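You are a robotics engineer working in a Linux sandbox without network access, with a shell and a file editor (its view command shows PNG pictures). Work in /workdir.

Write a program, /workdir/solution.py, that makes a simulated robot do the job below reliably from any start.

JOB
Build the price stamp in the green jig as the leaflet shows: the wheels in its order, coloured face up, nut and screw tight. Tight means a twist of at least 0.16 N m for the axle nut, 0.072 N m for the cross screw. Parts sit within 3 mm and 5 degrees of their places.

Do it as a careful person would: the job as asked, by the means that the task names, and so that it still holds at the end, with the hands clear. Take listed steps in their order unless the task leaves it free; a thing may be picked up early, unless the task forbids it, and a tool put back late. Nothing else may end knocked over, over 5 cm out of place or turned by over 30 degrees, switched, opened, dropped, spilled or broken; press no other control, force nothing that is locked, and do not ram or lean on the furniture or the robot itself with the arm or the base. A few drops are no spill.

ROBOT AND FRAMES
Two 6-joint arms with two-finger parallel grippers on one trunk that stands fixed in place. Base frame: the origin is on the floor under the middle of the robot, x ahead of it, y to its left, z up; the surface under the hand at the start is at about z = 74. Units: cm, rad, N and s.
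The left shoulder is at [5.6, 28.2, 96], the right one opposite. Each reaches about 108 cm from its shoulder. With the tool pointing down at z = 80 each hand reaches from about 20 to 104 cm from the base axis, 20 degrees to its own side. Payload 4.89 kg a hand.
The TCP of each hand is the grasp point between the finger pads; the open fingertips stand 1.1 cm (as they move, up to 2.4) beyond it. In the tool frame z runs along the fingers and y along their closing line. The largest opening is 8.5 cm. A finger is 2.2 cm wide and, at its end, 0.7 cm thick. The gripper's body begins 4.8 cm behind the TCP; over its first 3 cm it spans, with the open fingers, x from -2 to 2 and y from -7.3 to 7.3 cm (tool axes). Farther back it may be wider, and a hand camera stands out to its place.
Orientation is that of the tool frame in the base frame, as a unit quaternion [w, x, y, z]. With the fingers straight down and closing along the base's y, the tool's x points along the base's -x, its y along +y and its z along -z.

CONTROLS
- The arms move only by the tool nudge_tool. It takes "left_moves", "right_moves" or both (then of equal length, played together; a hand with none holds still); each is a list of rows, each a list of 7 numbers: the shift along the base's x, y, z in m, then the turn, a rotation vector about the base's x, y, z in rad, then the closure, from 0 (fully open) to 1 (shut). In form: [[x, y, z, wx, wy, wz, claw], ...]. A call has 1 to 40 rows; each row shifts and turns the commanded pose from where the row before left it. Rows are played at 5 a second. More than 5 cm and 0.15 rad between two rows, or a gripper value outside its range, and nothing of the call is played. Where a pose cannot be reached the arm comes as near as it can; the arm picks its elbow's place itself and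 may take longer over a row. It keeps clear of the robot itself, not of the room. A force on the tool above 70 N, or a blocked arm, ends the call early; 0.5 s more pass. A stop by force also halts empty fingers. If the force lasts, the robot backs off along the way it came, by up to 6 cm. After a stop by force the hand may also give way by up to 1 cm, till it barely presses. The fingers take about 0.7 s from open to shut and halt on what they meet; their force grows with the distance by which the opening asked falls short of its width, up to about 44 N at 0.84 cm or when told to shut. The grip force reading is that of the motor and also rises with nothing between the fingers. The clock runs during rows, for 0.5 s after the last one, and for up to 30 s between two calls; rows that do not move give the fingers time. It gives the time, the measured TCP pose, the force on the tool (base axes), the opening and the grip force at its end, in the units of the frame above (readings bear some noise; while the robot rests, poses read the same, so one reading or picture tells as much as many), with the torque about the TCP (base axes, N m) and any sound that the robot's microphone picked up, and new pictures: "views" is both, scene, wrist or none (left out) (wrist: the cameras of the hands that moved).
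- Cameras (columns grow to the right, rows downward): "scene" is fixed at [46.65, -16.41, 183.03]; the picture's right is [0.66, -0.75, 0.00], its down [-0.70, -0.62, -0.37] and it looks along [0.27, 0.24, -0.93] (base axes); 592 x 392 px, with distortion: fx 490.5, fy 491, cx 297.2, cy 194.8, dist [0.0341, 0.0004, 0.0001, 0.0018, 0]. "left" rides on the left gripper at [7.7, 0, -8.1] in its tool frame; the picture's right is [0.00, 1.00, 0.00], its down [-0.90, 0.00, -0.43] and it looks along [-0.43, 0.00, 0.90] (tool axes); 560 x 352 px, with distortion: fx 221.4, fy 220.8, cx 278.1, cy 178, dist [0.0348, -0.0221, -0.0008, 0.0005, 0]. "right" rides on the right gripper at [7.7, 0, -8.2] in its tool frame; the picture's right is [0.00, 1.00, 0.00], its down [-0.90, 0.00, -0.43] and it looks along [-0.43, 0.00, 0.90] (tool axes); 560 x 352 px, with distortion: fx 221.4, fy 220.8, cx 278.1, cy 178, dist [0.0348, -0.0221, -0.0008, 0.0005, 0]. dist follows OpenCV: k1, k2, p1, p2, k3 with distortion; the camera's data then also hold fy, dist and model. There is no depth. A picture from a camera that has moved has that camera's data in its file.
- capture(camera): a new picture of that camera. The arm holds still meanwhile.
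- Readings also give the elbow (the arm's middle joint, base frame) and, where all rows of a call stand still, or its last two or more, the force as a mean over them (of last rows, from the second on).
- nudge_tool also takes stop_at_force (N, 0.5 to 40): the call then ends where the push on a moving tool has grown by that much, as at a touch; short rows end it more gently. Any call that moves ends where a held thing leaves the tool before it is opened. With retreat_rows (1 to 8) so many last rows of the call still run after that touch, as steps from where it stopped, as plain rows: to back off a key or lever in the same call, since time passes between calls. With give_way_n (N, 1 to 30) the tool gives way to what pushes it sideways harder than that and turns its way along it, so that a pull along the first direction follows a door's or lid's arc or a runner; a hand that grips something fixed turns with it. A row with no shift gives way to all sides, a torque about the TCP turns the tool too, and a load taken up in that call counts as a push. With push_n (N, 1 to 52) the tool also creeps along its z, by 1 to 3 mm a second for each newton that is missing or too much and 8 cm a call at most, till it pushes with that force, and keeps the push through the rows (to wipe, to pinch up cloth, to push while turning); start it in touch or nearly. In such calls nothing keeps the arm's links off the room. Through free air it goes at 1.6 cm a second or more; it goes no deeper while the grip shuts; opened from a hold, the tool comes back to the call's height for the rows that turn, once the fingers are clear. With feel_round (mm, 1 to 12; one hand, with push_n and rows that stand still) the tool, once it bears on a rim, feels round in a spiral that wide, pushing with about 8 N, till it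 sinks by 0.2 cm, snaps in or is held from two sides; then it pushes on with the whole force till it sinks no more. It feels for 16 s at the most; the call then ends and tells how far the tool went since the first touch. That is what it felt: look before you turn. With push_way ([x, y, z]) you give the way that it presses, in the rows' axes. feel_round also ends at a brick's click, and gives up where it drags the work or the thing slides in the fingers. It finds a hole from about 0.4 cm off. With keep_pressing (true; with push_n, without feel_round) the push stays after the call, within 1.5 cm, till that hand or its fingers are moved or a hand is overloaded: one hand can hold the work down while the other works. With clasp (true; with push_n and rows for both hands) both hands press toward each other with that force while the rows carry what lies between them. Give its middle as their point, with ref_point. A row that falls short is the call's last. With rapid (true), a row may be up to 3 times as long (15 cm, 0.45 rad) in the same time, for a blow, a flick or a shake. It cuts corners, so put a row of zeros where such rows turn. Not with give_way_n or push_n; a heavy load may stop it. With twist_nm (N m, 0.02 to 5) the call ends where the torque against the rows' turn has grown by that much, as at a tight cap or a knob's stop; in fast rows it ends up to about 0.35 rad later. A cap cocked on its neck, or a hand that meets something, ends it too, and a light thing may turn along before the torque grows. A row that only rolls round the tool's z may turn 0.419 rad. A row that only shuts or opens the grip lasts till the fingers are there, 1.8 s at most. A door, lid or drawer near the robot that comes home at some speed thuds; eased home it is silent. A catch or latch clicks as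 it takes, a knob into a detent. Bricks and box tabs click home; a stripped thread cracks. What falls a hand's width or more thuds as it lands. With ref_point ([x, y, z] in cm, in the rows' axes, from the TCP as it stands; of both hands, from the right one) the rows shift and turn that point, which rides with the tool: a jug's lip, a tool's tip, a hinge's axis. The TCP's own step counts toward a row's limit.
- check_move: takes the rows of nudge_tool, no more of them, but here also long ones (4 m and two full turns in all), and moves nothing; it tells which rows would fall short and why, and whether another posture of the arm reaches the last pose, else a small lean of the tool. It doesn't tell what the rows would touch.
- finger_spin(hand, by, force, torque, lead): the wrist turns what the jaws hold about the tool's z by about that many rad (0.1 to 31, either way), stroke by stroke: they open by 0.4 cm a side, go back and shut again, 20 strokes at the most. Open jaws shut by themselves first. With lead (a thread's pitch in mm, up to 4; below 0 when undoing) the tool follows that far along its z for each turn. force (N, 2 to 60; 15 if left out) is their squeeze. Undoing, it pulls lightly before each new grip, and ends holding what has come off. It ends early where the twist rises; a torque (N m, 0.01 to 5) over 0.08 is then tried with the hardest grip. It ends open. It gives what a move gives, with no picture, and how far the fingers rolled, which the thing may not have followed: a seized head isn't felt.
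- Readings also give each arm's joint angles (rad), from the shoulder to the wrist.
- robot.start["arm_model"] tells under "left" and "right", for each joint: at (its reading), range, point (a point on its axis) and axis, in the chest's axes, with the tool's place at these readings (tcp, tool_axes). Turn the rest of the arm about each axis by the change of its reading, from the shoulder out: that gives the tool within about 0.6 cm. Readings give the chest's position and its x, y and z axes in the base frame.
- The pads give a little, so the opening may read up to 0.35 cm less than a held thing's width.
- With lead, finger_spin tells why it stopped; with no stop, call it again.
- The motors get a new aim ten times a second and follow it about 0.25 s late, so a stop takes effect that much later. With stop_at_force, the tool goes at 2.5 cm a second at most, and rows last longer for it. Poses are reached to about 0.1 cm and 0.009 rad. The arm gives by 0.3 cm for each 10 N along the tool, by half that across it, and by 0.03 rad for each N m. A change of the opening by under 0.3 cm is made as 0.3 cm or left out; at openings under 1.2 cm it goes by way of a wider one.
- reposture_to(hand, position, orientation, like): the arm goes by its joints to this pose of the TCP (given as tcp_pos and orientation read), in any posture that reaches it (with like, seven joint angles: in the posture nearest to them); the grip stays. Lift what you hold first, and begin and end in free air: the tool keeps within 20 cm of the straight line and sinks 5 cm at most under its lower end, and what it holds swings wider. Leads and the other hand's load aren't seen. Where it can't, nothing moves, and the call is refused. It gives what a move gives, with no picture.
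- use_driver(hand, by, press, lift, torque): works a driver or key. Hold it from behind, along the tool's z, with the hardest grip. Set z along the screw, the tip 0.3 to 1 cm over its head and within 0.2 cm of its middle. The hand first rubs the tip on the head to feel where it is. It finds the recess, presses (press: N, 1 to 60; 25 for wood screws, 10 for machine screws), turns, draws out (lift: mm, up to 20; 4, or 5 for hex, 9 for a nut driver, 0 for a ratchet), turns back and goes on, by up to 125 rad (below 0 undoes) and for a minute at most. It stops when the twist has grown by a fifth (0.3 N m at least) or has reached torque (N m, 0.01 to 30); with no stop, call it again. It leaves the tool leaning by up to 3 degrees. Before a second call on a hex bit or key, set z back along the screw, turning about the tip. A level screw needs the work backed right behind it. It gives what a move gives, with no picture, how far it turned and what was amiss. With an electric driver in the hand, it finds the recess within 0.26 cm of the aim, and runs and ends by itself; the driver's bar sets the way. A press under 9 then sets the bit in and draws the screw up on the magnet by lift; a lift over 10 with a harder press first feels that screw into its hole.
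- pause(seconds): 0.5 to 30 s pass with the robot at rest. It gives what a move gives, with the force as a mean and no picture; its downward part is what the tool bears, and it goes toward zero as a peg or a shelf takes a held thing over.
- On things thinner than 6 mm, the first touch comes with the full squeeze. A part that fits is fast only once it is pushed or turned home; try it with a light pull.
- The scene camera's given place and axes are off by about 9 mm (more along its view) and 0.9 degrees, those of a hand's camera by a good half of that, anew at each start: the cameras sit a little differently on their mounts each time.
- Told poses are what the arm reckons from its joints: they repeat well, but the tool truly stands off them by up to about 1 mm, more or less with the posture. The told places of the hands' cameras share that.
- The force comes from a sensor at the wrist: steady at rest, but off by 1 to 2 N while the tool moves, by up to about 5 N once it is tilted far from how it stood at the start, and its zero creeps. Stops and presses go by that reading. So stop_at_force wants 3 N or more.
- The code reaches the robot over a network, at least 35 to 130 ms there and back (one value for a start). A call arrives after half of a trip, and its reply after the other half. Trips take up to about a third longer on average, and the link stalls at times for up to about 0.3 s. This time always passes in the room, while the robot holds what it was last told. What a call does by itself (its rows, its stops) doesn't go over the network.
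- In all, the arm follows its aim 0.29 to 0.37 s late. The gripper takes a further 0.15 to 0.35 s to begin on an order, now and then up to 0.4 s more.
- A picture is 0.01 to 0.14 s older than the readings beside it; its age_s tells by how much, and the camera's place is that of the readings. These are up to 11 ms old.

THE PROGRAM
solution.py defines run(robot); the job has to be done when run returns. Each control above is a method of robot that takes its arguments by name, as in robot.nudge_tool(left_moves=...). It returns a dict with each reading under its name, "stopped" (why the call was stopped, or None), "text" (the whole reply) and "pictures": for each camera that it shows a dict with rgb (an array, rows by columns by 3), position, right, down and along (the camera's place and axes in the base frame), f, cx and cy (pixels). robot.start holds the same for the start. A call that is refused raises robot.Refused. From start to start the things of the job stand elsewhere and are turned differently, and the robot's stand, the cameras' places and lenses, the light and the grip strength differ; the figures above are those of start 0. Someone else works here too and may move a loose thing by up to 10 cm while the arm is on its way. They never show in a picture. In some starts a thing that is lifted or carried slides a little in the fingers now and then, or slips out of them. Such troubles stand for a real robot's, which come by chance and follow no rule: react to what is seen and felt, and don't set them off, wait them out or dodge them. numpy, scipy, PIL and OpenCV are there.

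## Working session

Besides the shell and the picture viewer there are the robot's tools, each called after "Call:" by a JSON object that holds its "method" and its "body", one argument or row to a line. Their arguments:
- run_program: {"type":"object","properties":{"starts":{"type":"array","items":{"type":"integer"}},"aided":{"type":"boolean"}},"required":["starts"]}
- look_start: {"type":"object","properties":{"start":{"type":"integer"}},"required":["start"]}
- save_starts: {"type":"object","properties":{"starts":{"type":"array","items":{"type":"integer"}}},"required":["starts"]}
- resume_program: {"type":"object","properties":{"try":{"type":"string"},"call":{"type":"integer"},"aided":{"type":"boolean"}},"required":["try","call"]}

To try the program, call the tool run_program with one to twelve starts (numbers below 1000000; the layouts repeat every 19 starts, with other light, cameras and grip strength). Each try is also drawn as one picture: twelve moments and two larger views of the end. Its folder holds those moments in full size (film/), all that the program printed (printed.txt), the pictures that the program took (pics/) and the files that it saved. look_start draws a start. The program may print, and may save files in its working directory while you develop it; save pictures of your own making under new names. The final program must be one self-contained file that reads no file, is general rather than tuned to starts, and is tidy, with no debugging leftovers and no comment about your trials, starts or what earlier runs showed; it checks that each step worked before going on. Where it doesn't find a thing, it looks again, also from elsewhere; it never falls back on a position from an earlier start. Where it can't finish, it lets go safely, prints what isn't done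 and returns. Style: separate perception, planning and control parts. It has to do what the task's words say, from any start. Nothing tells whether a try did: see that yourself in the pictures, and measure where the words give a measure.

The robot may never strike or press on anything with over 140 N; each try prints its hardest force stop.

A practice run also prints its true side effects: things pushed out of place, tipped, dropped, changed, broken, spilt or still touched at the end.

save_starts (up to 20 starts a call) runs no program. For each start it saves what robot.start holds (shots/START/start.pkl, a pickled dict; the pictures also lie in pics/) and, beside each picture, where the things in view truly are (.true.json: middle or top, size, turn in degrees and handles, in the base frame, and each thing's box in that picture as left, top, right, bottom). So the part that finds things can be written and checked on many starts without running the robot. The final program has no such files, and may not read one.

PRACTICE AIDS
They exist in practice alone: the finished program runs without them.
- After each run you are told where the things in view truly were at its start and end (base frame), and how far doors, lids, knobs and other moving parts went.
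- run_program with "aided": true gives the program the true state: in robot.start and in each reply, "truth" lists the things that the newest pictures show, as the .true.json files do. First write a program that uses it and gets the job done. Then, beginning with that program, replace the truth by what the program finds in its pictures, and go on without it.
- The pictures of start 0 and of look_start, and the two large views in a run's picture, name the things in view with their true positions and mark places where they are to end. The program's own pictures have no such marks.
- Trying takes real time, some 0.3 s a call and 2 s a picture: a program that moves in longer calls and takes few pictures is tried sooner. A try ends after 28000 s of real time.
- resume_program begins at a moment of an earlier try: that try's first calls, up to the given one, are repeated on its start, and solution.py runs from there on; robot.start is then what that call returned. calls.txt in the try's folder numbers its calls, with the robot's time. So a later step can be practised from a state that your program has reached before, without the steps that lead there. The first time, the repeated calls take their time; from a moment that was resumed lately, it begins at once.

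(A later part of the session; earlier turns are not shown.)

```bash
cd /workdir; cat dev/p5z_parts.py
```

```text
# ======================================================================================
# Perception: the loose parts
# ======================================================================================

class Kind:
    """A kind of part: its model, how it may lie, and how it shows in pictures."""
    floors = (0.0, TRAY_FLOOR)
    at_rest, anchor = np.eye(4), np.zeros(3)
    spread = (0.5, 0.5, 0.5, 0, 0, 0.2)
    reach, distance, least_support = 0.8, 22.0, 0.55
    measures = (shift_scores,)
    upright = None  # for a thing that lies but is used standing: its standing model, in its lying frame

    def __init__(self, name, shape):
        self.name, self.shape = name, shape

    def sightings(self, view, blockers):
        """Scored rough poses of the anchor of what might be such a part."""
        raise NotImplementedError

    def seed(self, frame):
        return level_pose((*apply(frame, self.anchor)[:2], TABLE + self.floors[0]), yaw_of(frame))

    def rests(self, seed):
        """The poses worth trying for a rough one."""
        return [stepped(seed, [0, 0, 0, 0, 0, turn]) for turn in (-0.1, 0, 0.1)]

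    def floors_at(self, views, seed, blockers):
        """The heights over the table on which the part may rest there."""
        return self.floors

    def likeness(self, views, frame, blockers):
        """How well the colours suit the part, from 0 to 1."""
        return 1.0

    def refit(self, views, frame, blockers, spread=None):
        body = fit(views, self.shape, frame, spread or self.spread, blockers=blockers)
        body.support *= self.likeness(views, body.frame, blockers)
        return body

    def examine(self, views, seed, blockers):
        """The part's best fit near a rough pose; its support tells whether it is there."""
        shifts = shift_grid(self.reach, self.reach / 4, np.array(self.floors_at(views, seed, blockers)) - self.floors[0])
        guesses = best_guesses(views, self.shape, self.rests(seed), shifts, 2, blockers, measures=self.measures)
        return max((self.refit(views, guess, blockers) for guess in guesses), key=lambda body: body.support)

    def grounded(self, views, frame, blockers):
        """The fit with the part on the nearest of its floors, unless it clearly lies on something else."""
        gap = min((TABLE + floor - frame[2, 3] for floor in self.floors), key=abs)
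        if abs(gap) > 0.3:
            return self.refit(views, frame, blockers)
        return self.refit(views, shifted(frame, EZ * gap), blockers, (0.5, 0.5, 0, 0, 0, 0.2))

    def still_at(self, view, part, blockers):
        """Whether a later view shows the part where it was found."""
        again = fit([view], part.shape, part.frame, (0.1, 0.1, 0.02, 0, 0, 0.02), blockers=blockers)
        return again.support > 0.35 and norm(again.middle - part.middle) < 0.35


def colours_at(views, points, blockers):
    """The colours that the views show at the points, and how bright these are for their pictures."""
    found = [sample(view.rgb, view.project(points))[in_sight(view, points, blockers)] for view in views]
    return np.vstack(found), np.concatenate([rgb.max(1) / view.brightness for rgb, view in zip(found, views)])


def all_but_jig(blockers):
    """Coloured parts can be made out even where they lie on the jig."""
    return [body for body in blockers if body.shape is not JIG_SHAPE]


def mean_or_zero(values):
    return float(np.mean(values)) if len(values) else 0.0


class Plate(Kind):
    """A bare metal part, known by its outline alone."""
    least_support = 0.68

    def __init__(self, name, shape, floors):
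        super().__init__(name, shape)
        self.floors = floors

    def sightings(self, view, blockers):
        plan = Plan(view, TABLE + self.floors[0] + PLATE, 0.28, blockers)
        return [(score, shifted(frame, -EZ * PLATE))
                for score, frame in plan.outlines(self.shape, PLATE, 0.2, np.radians(np.arange(0, 360, 7.5)))]


class Disc(Kind):
    """A round part with a face of one colour."""

    def __init__(self, name, shape, tint, radius):
        super().__init__(name, shape)
        self.tint, self.radius, self.height = tint, radius, shape.corners[:, 2].max()

    def match(self, rgb, brightness):
        return tinted(rgb, self.tint) * (np.clip(5 * (brightness - 0.7), 0, 1) if self.tint == "red" else 1)

    def sightings(self, view, blockers):
        plan = Plan(view, TABLE + self.floors[0] + self.height, 0.2, all_but_jig(blockers))
        match = self.match(plan.rgb, plan.rgb.max(2) / view.brightness)
        seen = plan.patches(match, lambda x, y: np.hypot(x, y) - self.radius, self.radius, 0.3)
        return [(score, shifted(frame, -EZ * self.height)) for score, frame in seen]

    def rests(self, seed):
        return [stepped(seed, [0, 0, 0, 0, 0, turn]) for turn in (0, 0.2, 0.4)]

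    def face_and_ground(self, views, frame, blockers):
        """The colours on a ring on the face, and on one round the part."""
        return [colours_at(views, apply(frame, at_height(circle(radius), z)), blockers)
                for radius, z in ((self.radius / 2 + 0.25, self.height), (self.radius + 0.8, self.height / 2))]

    def likeness(self, views, frame, blockers):
        face, ground = (mean_or_zero(self.match(*colours)) for colours in self.face_and_ground(views, frame, blockers))
        return float(np.clip(1.4 * (face - ground), 0, 1))


class Spacer(Disc):
    """A white ring, brighter than all round it."""
    floors = (PEG_TOP, TRAY_FLOOR, 0.0)

    def match(self, rgb, brightness):
        return np.clip(4 * (brightness - 1.05), 0, 1) * (to_hsv(rgb)[1] < 0.2)

    def likeness(self, views, frame, blockers):
        shares = []
        for view in views:
            face, ground = self.face_and_ground([view], frame, blockers)
            if len(face[1]) and len(ground[1]):
                darker = np.mean(ground[1] < 0.92 * np.median(face[1]))
                shares.append(min(1.0, 1.3 * np.mean(self.match(*face))) * min(1.0, 1.1 * darker) ** 2)
        return mean_or_zero(shares)


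class HandleBlock(Kind):
    """The block rests on its edge and its knob, or flat where something props the knob."""
    at_rest = pose((0, 0, 0.49), ON_KNOB)
    spread = (0.5, 0.5, 0.5, 0.05, 0.15, 0.15)
    floors = (0.0,)
    reach, anchor = 1.2, np.array([5.6, 0, 3.08])

    @staticmethod
    def match(rgb, brightness):
        return tinted(rgb, "maroon") * np.clip(5 * (1.25 - brightness), 0, 1)

    def sightings(self, view, blockers):
        plan = Plan(view, TABLE + 2.0, 0.3, all_but_jig(blockers))
        match = self.match(plan.rgb, plan.rgb.max(2) / view.brightness)
        return plan.patches(match, lambda x, y: 1.3 * (np.hypot(x / 2.2, y / 1.3) - 1), 3.0, 0.35,
                            np.radians(np.arange(0, 180, 15)))

    def rests(self, seed):
        frames = []
        for turn, lean in itertools.product(range(0, 360, 12), (6, 17)):
            axes = seed[:3, :3] @ rot(EZ * rad(turn)) @ rot(EY * rad(lean))
            frames.append(pose((*(seed[:3, 3] - axes @ self.anchor)[:2], TABLE + 1.6 * math.sin(rad(lean))), axes))
        return frames

    def likeness(self, views, frame, blockers):
        knob = apply(frame, shift_grid(0.6, 0.3) + self.anchor + (0.6, 0, 0))
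        return min(1.0, 1.5 * mean_or_zero(self.match(*colours_at(views, knob, blockers))))

    def grounded(self, views, frame, blockers):
        return self.refit(views, frame, blockers)


class Screw(Kind):
    """The screw lies on its head's rim and its tip, a small grey speck on a plain ground."""
    reach, distance, least_support = 0.6, 17.5, 0.45
    measures = (shift_scores, detail_scores)
    upright = Body(SCREW_SHAPE, SCREW_AT_REST)

    def sightings(self, view, blockers):
        plan = Plan(view, TABLE + 0.55, 0.12, blockers)
        smooth = cv2.GaussianBlur(plan.rgb, (0, 0), 1.0)
        shade = np.log(smooth.mean(2) + 10)
        rods = [np.uint8((abs(y) < 0.07) & (abs(x) < 1.6))
                for x, y in (plan.cells(1.6, yaw) for yaw in np.radians(np.arange(0, 180, 15)))]
        # Whatever a rod longer than the screw fits into is ground, rim or tool.
        floor = np.max([cv2.morphologyEx(shade, cv2.MORPH_OPEN, rod) for rod in rods], 0)
        ceiling = np.min([cv2.morphologyEx(shade, cv2.MORPH_CLOSE, rod) for rod in rods], 0)
        match = np.where(coloured(smooth, 2), 0, np.minimum(ceiling - floor, 0.3))
        near_colour = cv2.GaussianBlur(np.float32(coloured(smooth, 2)), (0, 0), 4)
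        seen = plan.patches(match * (1 - near_colour) ** 4, lambda x, y: np.hypot(x, y) - 0.8, 0.8, 0.03)
        return [(score, shifted(frame, -EZ * 0.55)) for score, frame in seen]

    def rests(self, seed):
        return [level_pose((*seed[:2, 3], TABLE), turn) for turn in np.radians(np.arange(0, 360, 15))]

    def floors_at(self, views, seed, blockers):
        """It is too small to tell its height by, but a tray's floor is greener than the table."""
        rgb, _ = colours_at(views, apply(seed, at_height(circle(1.4), 0)), blockers)
        pale = np.log(rgb[to_hsv(rgb)[1] < 0.25] + 5) if len(rgb) else rgb
        if len(pale) < 8:
            return self.floors
        return (TRAY_FLOOR,) if np.median(pale @ (-0.5, 1, -0.5)) > 0.025 else (0.0,)

    @staticmethod
    def glint(view, frame):
        """How much the brightest speck on the head stands out."""
        rgb = sample(view.rgb, view.project(apply(frame, shift_grid(1.2, 0.06) + (0.65, 0, 0.6)))).reshape(41, 41, 3)
        fine, coarse = (cv2.GaussianBlur(np.log(rgb.mean(2) + 10), (0, 0), blur) for blur in (1.1, 3.7))
        return np.where(coloured(cv2.GaussianBlur(rgb, (0, 0), 1.3), 2), 0, fine - coarse)[14:27, 14:27].max()

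    def likeness(self, views, frame, blockers):
        """Bare steel with a glint on its head, and nothing but evenly shaded ground or wood close round it."""
        oval = circle(1.0) * (1.45, 1.0)
        around = apply(frame, at_height(oval, 0.33))
        along = apply(frame @ SCREW_AT_REST, np.outer(np.linspace(0.2, SCREW - 0.1, 9), EZ))
        shares = []
        for view in views:
            rgb, (steel, body) = sample(view.rgb, view.project(around)), colours_at([view], along, blockers)
            ground = in_sight(view, around, blockers) & (to_hsv(rgb)[1] < 0.22)
            if ground.sum() > 8 and len(body):
                shade, slope = np.log(rgb[ground].max(1) + 10), at_height(oval[ground], 1)
                plain = np.mean(abs(slope @ np.linalg.lstsq(slope, shade, rcond=None)[0] - shade) < 0.18)
                bare = np.mean((to_hsv(steel)[1] < 0.2) & (steel.max(1) > 0.3 * np.exp(np.median(shade))))
                shares.append(plain ** 3 * bare * min(1.0, self.glint(view, frame) / 0.25))
        return min(1.0, 1.15 * mean_or_zero(shares))

    def refit(self, views, frame, blockers, spread=None):
        """Its edges are too faint to pull on, so the best pose close by is searched for."""
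        turns = [stepped(frame, [0, 0, 0, 0, 0, turn]) for turn in (-0.14, -0.07, 0, 0.07, 0.14)]
        frame = best_guesses(views, self.shape, turns, shift_grid(0.16, 0.04), 1, blockers, measures=self.measures)[0]
        body = fit(views, self.shape, frame, (0,) * 6, blockers=blockers, reaches=(1.5,))
        covered = np.mean([detail_scores(view, self.shape, frame, np.zeros((1, 3)), blockers) for view in views])
        body.support = (body.support + covered) / 2 * self.likeness(views, frame, blockers)
        return body

    def still_at(self, view, part, blockers):
        return super().still_at(view, part, blockers) or self.refit([view], part.frame, blockers).support > 0.35


class Screwdriver(Kind):
    """A stubby driver whose black handle has a red neck and a red end."""
    spread = (0.5, 0.5, 0.3, 0, 0.03, 0.15)
    reach, distance, least_support = 1.2, 24.0, 0.5
    anchor = np.array([2.0, 0, 1.6])
    upright = Body(DRIVER_SHAPE, DRIVER_AT_REST)

    def sightings(self, view, blockers):
        plan = Plan(view, TABLE + 2.4, 0.3, all_but_jig(blockers))
        red, black = tinted(plan.rgb, "red"), np.clip(4 - 5 * plan.rgb.max(2) / view.brightness, 0, 1)
        both = np.minimum(*(cv2.blur(np.float32(match), (21, 21)) for match in (red, black * (1 - red)))) > 0.04
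        return plan.patches(np.maximum(red, black) * both, lambda x, y: np.maximum(abs(x) - 2.4, abs(y) - 1.6), 3.0, 0.35,
                            np.radians(np.arange(0, 180, 15)))

    def rests(self, seed):
        return [level_pose((*seed[:2, 3], TABLE), yaw_of(seed) + turn) @ pose((-self.anchor[0], 0, 0))
                for turn in np.radians(np.arange(0, 360, 12))]

    def likeness(self, views, frame, blockers):
        (neck, _), (_, grip) = (colours_at(views, apply(frame, shift_grid(0.3, 0.15) + (x, 0, z)), blockers)
                                for x, z in ((0.0, 2.65), (2.2, 3.3)))
        return min(1.0, 1.5 * mean_or_zero(tinted(neck, "red")), 1.5 * mean_or_zero(grip < 0.8)) if len(neck) else 0.0


AXLE_PLATE = Plate("axle plate", AXLE_SHAPE, (0.0, TRAY_FLOOR))
HANDLE_BLOCK = HandleBlock("handle block", BLOCK_SHAPE)
WHEELS = {tint: Disc(f"{tint} wheel", WHEEL_SHAPE, tint, 1.73) for tint in WHEEL_TINTS}
SPACER_RING = Spacer("spacer", SPACER_SHAPE, None, 1.3)
COVER_PLATE = Plate("cover plate", COVER_SHAPE, (PEG_TOP, TRAY_FLOOR, 0.0))
AXLE_NUT = Disc("axle nut", NUT_SHAPE, "brass", 1.4)
CROSS_SCREW = Screw("cross screw", LYING_SCREW_SHAPE)
SCREWDRIVER = Screwdriver("screwdriver", LYING_DRIVER_SHAPE)


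def confirmed(sightings):
    """The sightings, each with the scores of the best others at its place added."""
    scores = np.array([score for score, _ in sightings])
    places = np.array([frame[:2, 3] for _, frame in sightings])
    return [(score + np.sort(scores[np.linalg.norm(places - frame[:2, 3], axis=1) < 0.9])[-4:].sum(), frame)
            for score, frame in sightings]


def candidates(kind, views, blockers, within, count=12):
    """Fits at the places within the work area where the views suggest such a part, the likeliest first."""
    seen = [(score, frame) for view in views for score, frame in kind.sightings(view, blockers) if within(frame[:3, 3])]
    bodies = []
    for seed in strongest(confirmed(seen), count):
        showing = [view for view in views if in_sight(view, seed[None, :3, 3], blockers)[0]]
        nearest = sorted(showing, key=lambda view: norm(view.eye - seed[:3, 3]))[:3]
        if nearest:
            bodies.append(kind.examine(nearest, seed, blockers))
    return sorted(bodies, key=lambda body: -body.support)


def refit_held(view, load):
    """The held part's pose in the tool frame; it may have slid or swung between the pads."""
    if load.shape in (SCREW_SHAPE, LYING_SCREW_SHAPE):
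        slides = np.array([(x, y, 0) for x in np.arange(-0.6, 0.62, 0.04) for y in np.arange(-0.12, 0.14, 0.04)])
        guess = best_guesses([view], load.shape, [view.tool @ load.frame], slides @ view.tool[:3, :3].T)[0]
        seen = fit([view], load.shape, inverse(view.tool) @ guess, (0.05, 0.05, 0, 0, 0, 0), held=True, reaches=(1.5,) * 3)
        if load.shape is LYING_SCREW_SHAPE:
            # With its head toward the camera, this picture is no surer than those before the pick.
            seen.frame = (seen.frame + load.frame) / 2
        return seen
    steady = fit([view], load.shape, load.frame, (0.2, 0.2, 0.01, 0.01, 0.01, 0.03), held=True)
    if steady.support > 0.58:
        return steady
    pads = pose((0, 0, fingertip(view.opening) - 0.4))
    swung = [view.tool @ stepped(pads, [0, 0, 0, 0, angle, 0]) @ inverse(pads) @ load.frame
             for angle in np.radians(np.arange(-24, 25, 6))]
    slides = np.array([(x, 0, z) for x in np.arange(-0.9, 1, 0.15) for z in np.arange(-0.3, 1.3, 0.15)])
    guesses = best_guesses([view], load.shape, swung, slides @ view.tool[:3, :3].T, 2)
    free = max((fit([view], load.shape, inverse(view.tool) @ guess, (0.2, 0.2, 0.2, 0.08, 0.08, 0.05), held=True)
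                for guess in guesses), key=lambda body: body.support)
    between_pads = free.points[:, 2].min() < fingertip(view.opening) - 0.1
    return free if between_pads and free.support > steady.support + 0.1 else steady


def refit_placed(views, part, rise, blockers):
    """The pose of a part that was let go; it may have caught up to that far above its place, and lean."""
    spread = (0.2, 0.2, 0.2, 0.03, 0.03, 0.1)
    placed = fit(views, part.shape, part.frame, spread, blockers=blockers)
    if placed.support > 0.8:
        return placed
    frames = [stepped(part.frame, [0, 0, 0, x, y, 0]) for x in (-0.12, -0.06, 0, 0.06, 0.12) for y in (-0.06, 0, 0.06)]
    guesses = best_guesses(views, part.shape, frames, shift_grid(0.4, 0.2, np.arange(0, rise + 0.3, 0.2)), 3, blockers)
    caught = max((fit(views, part.shape, guess, spread, blockers=blockers) for guess in guesses),
                 key=lambda body: body.support)
    return caught if caught.support > placed.support + 0.05 else placed


def clutter_points(near_views, far_views, middle, blockers, reach=7.5, pitch=0.3):
    """Points over the table that look coloured or black in all near views and in most far ones."""
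    points = shift_grid(reach, pitch, np.arange(0.6, 4.1, 1.3 * pitch)) + (*middle[:2], TABLE)
    hits, misses = np.zeros((2, len(points)))
    for view, weight in [*((view, 9) for view in near_views), *((view, 1) for view in far_views)]:
        if "solid" not in view.cache:
            _, saturation, value = to_hsv(cv2.GaussianBlur(view.rgb, (0, 0), 0.7))
            solid = (saturation * value / (value + 6) > 0.23) | (value < 0.33 * view.brightness)
            view.cache["solid"] = np.float32(solid)
        shown = in_sight(view, view.eye + 3 * (points - view.eye), blockers)
        solid = sample(view.cache["solid"], view.project(points)) > 0.3
        hits, misses = hits + (shown & solid), misses + weight * (shown & ~solid)
        points, hits, misses = (values[misses < 3] for values in (points, hits, misses))
        if not len(points):
            break
    return points[(hits >= 2) & (hits > 3 * misses)]
```

```bash
cd /workdir; cat dev/p7_planning.py
```

```text
# ======================================================================================
# Planning: keeping clear of things
# ======================================================================================

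CRUISE = TABLE + 11.0
MARGIN = 1.0
FULL_OPENING, PALM = 8.51, 4.8


class Setback(Exception):
    """A step did not work out, but may be tried again."""


class Slip(Setback):
    """The load has left the fingers."""


class Impasse(Exception):
    """The job can't be finished."""


@functools.lru_cache(maxsize=256)
def hand_bulk(opening):
    """The hand with its body and the housing of its camera."""
    return Shape([*hand_shape(opening).solids, prism(rectangle(-2, 2, -3.8, 3.8), -7.8, -PALM),
                  prism(rectangle(-5.8, 10.3, -2.6, 2.6), -13, -7.4)])


class Rig:
    """An arm as it is to move: its links, its hand at some opening, and its load in the tool frame."""

    def __init__(self, arm, opening, load=None):
        self.arm, self.linkage, self.load = arm, arm.linkage, load
        self.shape = hand_bulk(round(opening, 1))
        self.hull = np.vstack([self.shape.corners, self.shape.points[::15], *([load.points[::5]] if load else [])])

    def spheres(self, tool):
        """Centres and radii that cover it all, or None out of reach."""
        links = self.linkage.posture(tool)
        return links and (np.vstack([links[0], apply(tool, self.hull)]), np.append(links[1], np.zeros(len(self.hull))))

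    def raised(self, tool, level=CRUISE):
        return shifted(tool, EZ * max(0.0, level - apply(tool, self.hull)[:, 2].min()))

    def leeway(self, tool, points, with_load=False):
        """How far the hand stays from the points as it comes straight down to the pose."""
        gaps = [9.0]
        points = points[np.linalg.norm(points - tool[:3, 3], axis=1) < 17]
        for height in (0, 1.5, 3, 5, 8) if len(points) else ():
            local = apply(inverse(shifted(tool, EZ * height)), points)
            gaps.append(-self.shape.depth(local).max())
            if with_load:
                gaps.append(-self.load.shape.depth(apply(inverse(self.load.frame), local)).max())
        return min(gaps)


class Room:
    """What stands in the arms' way. All but walls, leaflet and arms stays under the cruising height."""

    def __init__(self):
        self.jig, self.walls, self.easels = None, [], []
        self.parked = {}
        self.stamp = []
        self.strays = {}

    def bodies(self, but=None):
        return [body for body in (self.jig, *self.stamp, *self.strays.values()) if body and body is not but]

    def points(self, but=None):
        return np.vstack([np.zeros((0, 3)), *(body.points[::2] for body in self.bodies(but))])

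    def blockers(self, but=None):
        return self.easels + self.bodies(but)

    @contextlib.contextmanager
    def including(self, part):
        """Counts the part in with the stamp for the time being."""
        self.stamp.append(part)
        try:
            yield
        finally:
            self.stamp.remove(part)

    def holds(self, point):
        """Whether a point lies in the work area round the jig."""
        x, y, _ = apply(inverse(self.jig.frame), point)
        return -70 < x < 70 and -42 < y < 45 and all(point @ normal < offset for normal, offset in self.walls)

    def clearance(self, rig, tool):
        """How far all of the rig stays from the walls, the leaflet and the other arm, which is parked."""
        spheres = rig.spheres(tool)
        if not spheres:
            return -math.inf
        centres, radii = spheres
        gaps = [offset - centres @ normal for normal, offset in self.walls]
        gaps += [-easel.shape.depth(apply(inverse(easel.frame), centres)) for easel in self.easels]
        gaps += [(cdist(centres, others) - sizes).min(1) - 2
                 for arm, (others, sizes) in self.parked.items() if arm is not rig.arm]
        return min((float((gap - radii).min()) for gap in gaps), default=math.inf)

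    def admits(self, rig, tool, margin=MARGIN):
        return self.clearance(rig, tool) > margin and self.clearance(rig, rig.raised(tool)) > MARGIN

    def route(self, rig, start, goal):
        """Waypoints: up to the cruising height, across, drawing back where need be, and down."""
        least = min(MARGIN, self.clearance(rig, start) - 0.3, self.clearance(rig, goal) - 0.3)
        for extra, back, on in sorted(itertools.product((0, 3, 8), (0, 8, 16, 26), (0, 8, 16, 26)), key=sum):
            first, last = rig.raised(start, CRUISE + extra), rig.raised(goal, CRUISE + extra)
            across = [first, shifted(first, -EX * back), shifted(last, -EX * on), last]
            legs = [rig.linkage.between(a, b, 3.0, 0.2) for a, b in itertools.pairwise([start, *across, goal])]
            if (all(rig.raised(tool)[2, 3] < tool[2, 3] + 0.7 for leg in legs[1:-1] for tool in leg)
                    and all(self.clearance(rig, tool) >= max(least, -1) for leg in legs for tool in leg[:-1])):
                return [*across, goal]
        raise Setback("the arm has no clear way")


# ======================================================================================
# Planning: where to look from
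# ======================================================================================

def viewpoint(room, arm, target, heading, distance, tilt=0.0, level=TABLE + 4):
    """A clear pose in which the camera aims at the target, leaning as far as the reach demands; or None."""
    rig, camera = Rig(arm, FULL_OPENING), arm.mount.true
    across = rot(EZ * arm.linkage.bearing(pose(target, DOWN)))[:, 1]
    for lean, extra in itertools.product((0, 12, 24, 36), (0, 5)):
        axes = rot(across * -rad(lean)) @ tool_axes(heading, tilt)
        tool = rig.raised(pose(target - axes @ apply(camera, EZ * (distance + extra)), axes), level)
        eye = apply(tool, camera[:3, 3])
        if (room.admits(rig, tool) and rig.leeway(tool, room.points()) > 1.5
                and not any(easel.hides(eye, np.array([target]), 0.5)[0] for easel in room.easels)):
            return tool
    return None


def close_viewpoints(room, arm, target, distance, first, blockers, tilt=0.0):
    """Two poses that show the target from well apart, or None; first is the heading that is tried first."""
    tools, sights = [], []
    for turn in (0, 70, -70, 35, -35, 105, -105, 140, -140):
        tool = viewpoint(room, arm, target, first + rad(turn), distance, tilt)
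        if tool is None:
            continue
        eye = apply(tool, arm.mount.true[:3, 3])
        apart = all(unit(eye - target) @ sight < math.cos(rad(19)) for sight in sights)
        if apart and not any(body.hides(eye, np.array([target]), 0.6)[0] for body in blockers):
            tools.append(tool)
            sights.append(unit(eye - target))
        if len(tools) == 2:
            return tools
    return None


# ======================================================================================
# Planning: the steps of the job, and how to hold each part
# ======================================================================================

NUT_TWIST, SCREW_TWIST = 0.22, 0.11


@dataclass(eq=False)
class Pinch:
    """A way to hold a part: where the fingertips go in its frame, and the tool's headings and tilts there.
    At a thin part they sink on past that point, unless the floor stops them. A part that may twist
    between them is still held at its narrowest. A part that lies in a wrong attitude is taken with the tool
    tilted one way, and laid down with the tool tilted the other way."""
    point: tuple
    width: float
    opening: float
    headings: tuple = tuple(range(0, 360, 15))
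    sink: float = 0.0
    tilts: tuple = (0, 10, -10, 18, -18, 27, -27, 36, -36)
    narrowest: float = None
    attitude: np.ndarray = field(default_factory=UPRIGHT.copy)
    laying_tilt: float = None

    def holds_at(self, opening):
        least = self.narrowest or self.width
        return 0.94 * least - 0.12 < opening < 1.06 * self.width + 0.12

    def tool(self, heading, tilt):
        """The tool's pose in the part's frame. A tilted hand holds with the lower corners of its pads."""
        axes, up = self.attitude.T @ tool_axes(heading, tilt), self.attitude[2]
        along = min(0.85, 2 * abs(tilt))
        tips = self.point - axes[:, 0] * math.copysign(along, tilt) + up * (1.1 - along) * abs(math.sin(tilt))
        return pose(tips - axes[:, 2] * fingertip(self.width), axes)


def turning(attitude, point, width, headings, tilt, laying_tilt):
    """A pinch that turns a part out of that attitude."""
    return Pinch(point, width, width + 1.4, tuple(headings), 0.0, (tilt,), None, attitude, laying_tilt)


BY_AXLE = Pinch((0, 0, 5.8), 0.8, 3.0)
BY_BLOCK = Pinch((0, 0, 3.6), 2.6, 4.5, (0, 180))
BY_BLOCK_ENDS = Pinch((0, 0, 4.5), 3.2, 5.0, (90, 270))
BY_WHEEL = Pinch((0, 0, 0.15), 3.95, 5.1)
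BY_SPACER = Pinch((0, 0, 0.04), 2.55, 3.6, sink=0.35)
BY_COVER = Pinch((2.3, 0, 0.04), 3.0, 4.2, (0, 180), 0.15)
BY_NUT = Pinch((0, 0, 0.3), 2.78, 3.9)
BY_SHANK = Pinch((-0.88, 0, 0), 0.4, 1.5, (180,), 0.35, (0,))
BY_HEAD = Pinch((0.69, 0, 0), 0.87, 1.8, (0, 180), 0.35, narrowest=0.4)
BY_LENGTH = [Pinch((0, aside, 0), 1.81, 2.9, (90, 270), 0.35, (0,), 0.4) for aside in (0, 0.45, -0.45)]
BY_LENGTH_TILTED = Pinch((0, 0, 0), 1.81, 2.9, (90, 270), 0.35, narrowest=0.4)
BY_HEAD_FROM_ABOVE = Pinch((0, 0, 0.94), 0.87, 1.8)
BY_HEAD_END_ON = Pinch((0, 0, SHANK - 0.2), 0.87, 1.8, laying_tilt=30)
BY_NECK = Pinch((-0.35, 0, 0.45), 2.95, 4.3, (180,))
BY_HANDLE = Pinch((2.6, 0, 0.6), 3.5, 4.8, (0, 180))
BY_HANDLE_END_ON = Pinch((0, 0, 6.2), 3.25, 4.7)
BY_KNOB = Pinch((6.3, 0, 2.3), 2.7, 4.4, (0, 180))

RIGHTING_PLATE = [turning(ON_EDGE_AND_AXLE[side], (0, -0.55 * side, 5.6), 0.8, [-90 * side], -40, 52) for side in (1, -1)]
RIGHTING_BLOCK = [turning(ON_BACK, (-1.0, 0, 5.8), 2.6, [180], -38, 50),
                  *(turning(ON_SIDE[side], (0, -side, 5.9), 3.2, [-90 * side], -38, 50) for side in (1, -1)),
                  *(turning(UPSIDE_DOWN, (0, -0.7 * side, 1.6), 3.2, [-90 * side], 40, -48) for side in (1, -1))]
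RIGHTING_WHEEL = [turning(UPSIDE_DOWN, (0, 0, 0.75), 4.0, range(0, 360, 18), -47, 43),
                  turning(ON_RIM, (1.3, 0, 1.5), 4.0, [180], 40, -45)]
RIGHTING_NUT = [turning(UPSIDE_DOWN, (0, 0, 1.25), 2.78, range(0, 360, 15), -48, 42),
                turning(ON_RIM, (0.9, 0, 1.9), 2.78, [180], 35, -45)]
RIGHTING_SCREW = [turning(ON_HEAD, (0.1, 0, 0.35), 0.4, range(0, 360, 15), -30, 25)]


@dataclass
class Thread:
    """How the fingers screw a part down: the hold, its way (cm), the lead (mm) and the twist (N m)."""
    pinch: Pinch
    travel: float
    lead: float
    twist: float


@dataclass
class Step:
    """A part and its seat. Positions are in the frame of the axle plate as it lies in the jig."""
    kind: Kind
    pinches: tuple
    seat: tuple
    ledges: tuple
    aside: tuple
    heading: float = None
    thread: Thread = None
    end_on: Pinch = None

    @property
    def on_axle(self):
        return self.seat[0] == 0 and self.seat[2] > 0

    @property
    def let_go_under(self):
        """The height over its seat from which the part finds its own way down."""
        if self.kind is AXLE_PLATE:
            return 0.5
        return max(0.2, self.ledges[0] - 1) if self.on_axle else 0.2

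    def accepts(self, offset):
        """Whether a part that is seen that far off its seat sits right, allowing for the camera's errors."""
        return (norm(offset[:2]) < (0.45 if self.on_axle else 0.3) and abs(offset[2]) < 0.28
                and norm(offset[3:5]) < rad(1.3 if self.kind is AXLE_PLATE else 3.5)
                and (self.kind is not COVER_PLATE or abs(offset[5]) < rad(2.4)))

    def goal(self, plate, held):
        """The tool's pose with the part in its seat; a round part is turned to suit the hand."""
        seat = plate @ pose(self.seat)
        if self.heading is not None:
            turn = yaw_of(plate) + self.heading - split_axes((seat @ inverse(held))[:3, :3])[0]
            seat = seat @ level_pose((0, 0, 0), turn)
        return seat @ inverse(held)

    def hover(self, plate, goal):
        """The pose in which one picture shows both the part and where it goes."""
        return shifted(goal, plate[:3, :3] @ self.aside + EZ * (self.ledges[0] + 0.6))


def assembly_steps(wheel_order):
    """The leaflet's steps. Ledges are the heights over a seat at which a part may catch on its way down."""
    def on_axle(kind, pinches, height, aside=(3, 0, 0), heading=0.0, thread=None):
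        ledges = tuple(top - height for top in (AXLE, AXLE - 1.85) if top > height + 0.3)
        return Step(kind, pinches, (0, 0, height), ledges, aside, heading, thread)

    steps = [Step(AXLE_PLATE, (BY_AXLE, *RIGHTING_PLATE), (0, 0, 0), (0.35,), (0, 0, 1.8)),
             Step(HANDLE_BLOCK, (BY_BLOCK, BY_BLOCK_ENDS, *RIGHTING_BLOCK), (BLOCK_X, 0, PLATE), (0.82,), (0, 0, 2.0))]
    height = PLATE
    for tint in wheel_order:
        steps += [on_axle(WHEELS[tint], (BY_WHEEL, *RIGHTING_WHEEL), height), on_axle(SPACER_RING, (BY_SPACER,), height + WHEEL)]
        height += WHEEL + SPACER
    return steps[:-1] + [
        on_axle(COVER_PLATE, (BY_COVER,), COVER_SEAT, (0, -3.5, 0.2), None),
        on_axle(AXLE_NUT, (BY_NUT, *RIGHTING_NUT), AXLE - 0.68, (0, 3, 0), math.pi / 2, Thread(BY_NUT, 0.8, 1.25, NUT_TWIST)),
        Step(CROSS_SCREW, (BY_SHANK, BY_HEAD, *BY_LENGTH, BY_LENGTH_TILTED, *RIGHTING_SCREW),
             (BLOCK_X, 0, COVER_SEAT + COVER - 0.82), (0.82, 0.49), (0, 1.5, 0), math.pi / 2,
             Thread(BY_HEAD_FROM_ABOVE, SHANK - 0.82, 0.01, 0.05), BY_HEAD_END_ON),
        Step(SCREWDRIVER, (BY_NECK, BY_HANDLE), (BLOCK_X, 0, COVER_SEAT + COVER + SCREW - SHANK + 0.6), (0.0,),
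             (0, 1.5, 0), math.pi / 2, None, BY_HANDLE_END_ON)]


@dataclass
class Grasp:
    """An arm's pose at a part. A direct one serves to fit the part; others only to lay it down elsewhere."""
    arm: object
    pinch: Pinch
    tool: np.ndarray
    direct: bool


def serves(room, step, plate, rig, pinch):
    """Whether the rig can fit its load as it holds it."""
    if pinch is not step.pinches[0]:
        return False
    if step.end_on:
        return rig.arm.hand == "right" and lean_of(rig.load.frame @ pose(rotation=DOWN)) < 0.01
    goal = step.goal(plate, rig.load.frame)
    hover = step.hover(plate, goal)
    return (lean_of(goal @ pose(rotation=DOWN)) < rad(19 if step.kind is HANDLE_BLOCK else 5)
            and all(room.admits(rig, tool) and rig.linkage.spare(tool) > 1.5 for tool in (goal, hover)))


def plan_grasp(room, arms, step, plate, part, clutter):
    """The best grasp: clear of things, upright, and fit for the step if there is such a one."""
    points = np.vstack([room.points(part), clutter])
    options = []
    pinches = [pinch for pinch in step.pinches if part.frame[2, :3] @ pinch.attitude[2] > math.cos(rad(40))]
    for arm, (rank, pinch) in itertools.product(arms, enumerate(pinches)):
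        for heading, tilt in itertools.product(pinch.headings, pinch.tilts):
            tool = part.frame @ pinch.tool(rad(heading), rad(tilt))
            if arm.linkage.spare(tool) > 1.2 and lean_of(tool @ pose(rotation=DOWN)) < rad(max(40, abs(tilt) + 8)):
                held = inverse(tool) @ part.frame
                direct = abs(tilt) < 19 and serves(room, step, plate, Rig(arm, pinch.width, Body(part.shape, held)), pinch)
                cost = (2.5 * (not direct) + 0.3 * rank + abs(tilt) / 25 + 0.15 * abs(arm.linkage.roll(tool))
                        + 0.4 * (arm is not arms[0]) + (step.kind is AXLE_PLATE) * (1 - math.sin(rad(heading))))
                options.append((cost, Grasp(arm, pinch, tool, direct)))
    best, least = None, 14.0
    for cost, grasp in sorted(options, key=lambda option: option[0]):
        rig = Rig(grasp.arm, grasp.pinch.opening)
        if cost < least and room.admits(rig, grasp.tool, 0.15):
            leeway = rig.leeway(grasp.tool, points)
            cost += (1.2 * max(0.0, 1.2 - leeway) + 10 * max(0.0, 0.3 - leeway)
                     + 4 * max(0.0, MARGIN - room.clearance(rig, grasp.tool)))
            if cost < least:
                best, least = grasp, cost
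    if best is None:
        raise Setback(f"the {step.kind.name} lies where no hand can take it")
    return best


def plan_laying(room, rig, kind, clutter):
    """The tool's pose with its load at rest on a free spot in front of the jig."""
    points = np.vstack([room.points(), clutter])
    tree, options = cKDTree(points[:, :2]), []
    turns, rest = (-90, -120, -150) if kind.upright else (0, 30, -30), kind.at_rest
    if rig.arm.pinch.laying_tilt is not None:
        turns, rest = (60, 90, 120), rig.load.shape.on_floor(tool_axes(0, rad(rig.arm.pinch.laying_tilt)) @ rig.load.frame[:3, :3])
    for x, y, turn in itertools.product(range(-12, 20, 2), range(-13, -30, -2), range(-180, 180, 30)):
        place = room.jig.frame @ level_pose((x, y, 0), rad(turn)) @ rest
        tool = place @ inverse(rig.load.frame)
        free = tree.query(apply(place, rig.load.shape.corners[::6])[:, :2])[0].min()
        cost = (max(0.0, 5 - free) + math.hypot(x - 5, y + 16) / 20 + 0.7 * (turn not in turns)
                + 0.1 * abs(rig.linkage.roll(tool)))
        options.append((cost, tool))
    for _, tool in sorted(options, key=lambda option: option[0]):
        if room.admits(rig, tool) and rig.leeway(tool, points, with_load=True) > 1:
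            return tool
    raise Setback(f"there is no free spot for the {kind.name}")


def plan_nesting(goal, held):
    """The axle plate's way into its close pocket: round end first, drawn against the wall there, then levelled."""
    seat = goal @ held
    return [seat @ pose((x - 1.5, 0, z), rot(EY * -rad(tilt))) @ pose((1.5, 0, 0)) @ inverse(held)
            for x, z, tilt in ((0.9, 1.0, 15), (0.9, 0, 15), (-0.2, 0, 15), (-0.12, -0.03, 2), (-0.03, -0.06, 0))]


def plan_offering(room):
    """The right hand's pose as it offers a thing, thick end first, to the left."""
    axes = tool_axes(rad(-90), rad(-45))
    return pose(apply(room.jig.frame, (12, -19, 13)) - axes[:, 2] * fingertip(0.5), axes)


def plan_taking(upright, pinch):
    """The left hand's pose as it holds a thing end on; upright is the pose of its standing model."""
    along = -upright[:3, 2]
    back = unit(-EX + along * along[0])
    return pose(apply(upright, pinch.point) - along * fingertip(pinch.width),
                np.column_stack([back, np.cross(along, back), along]))
```

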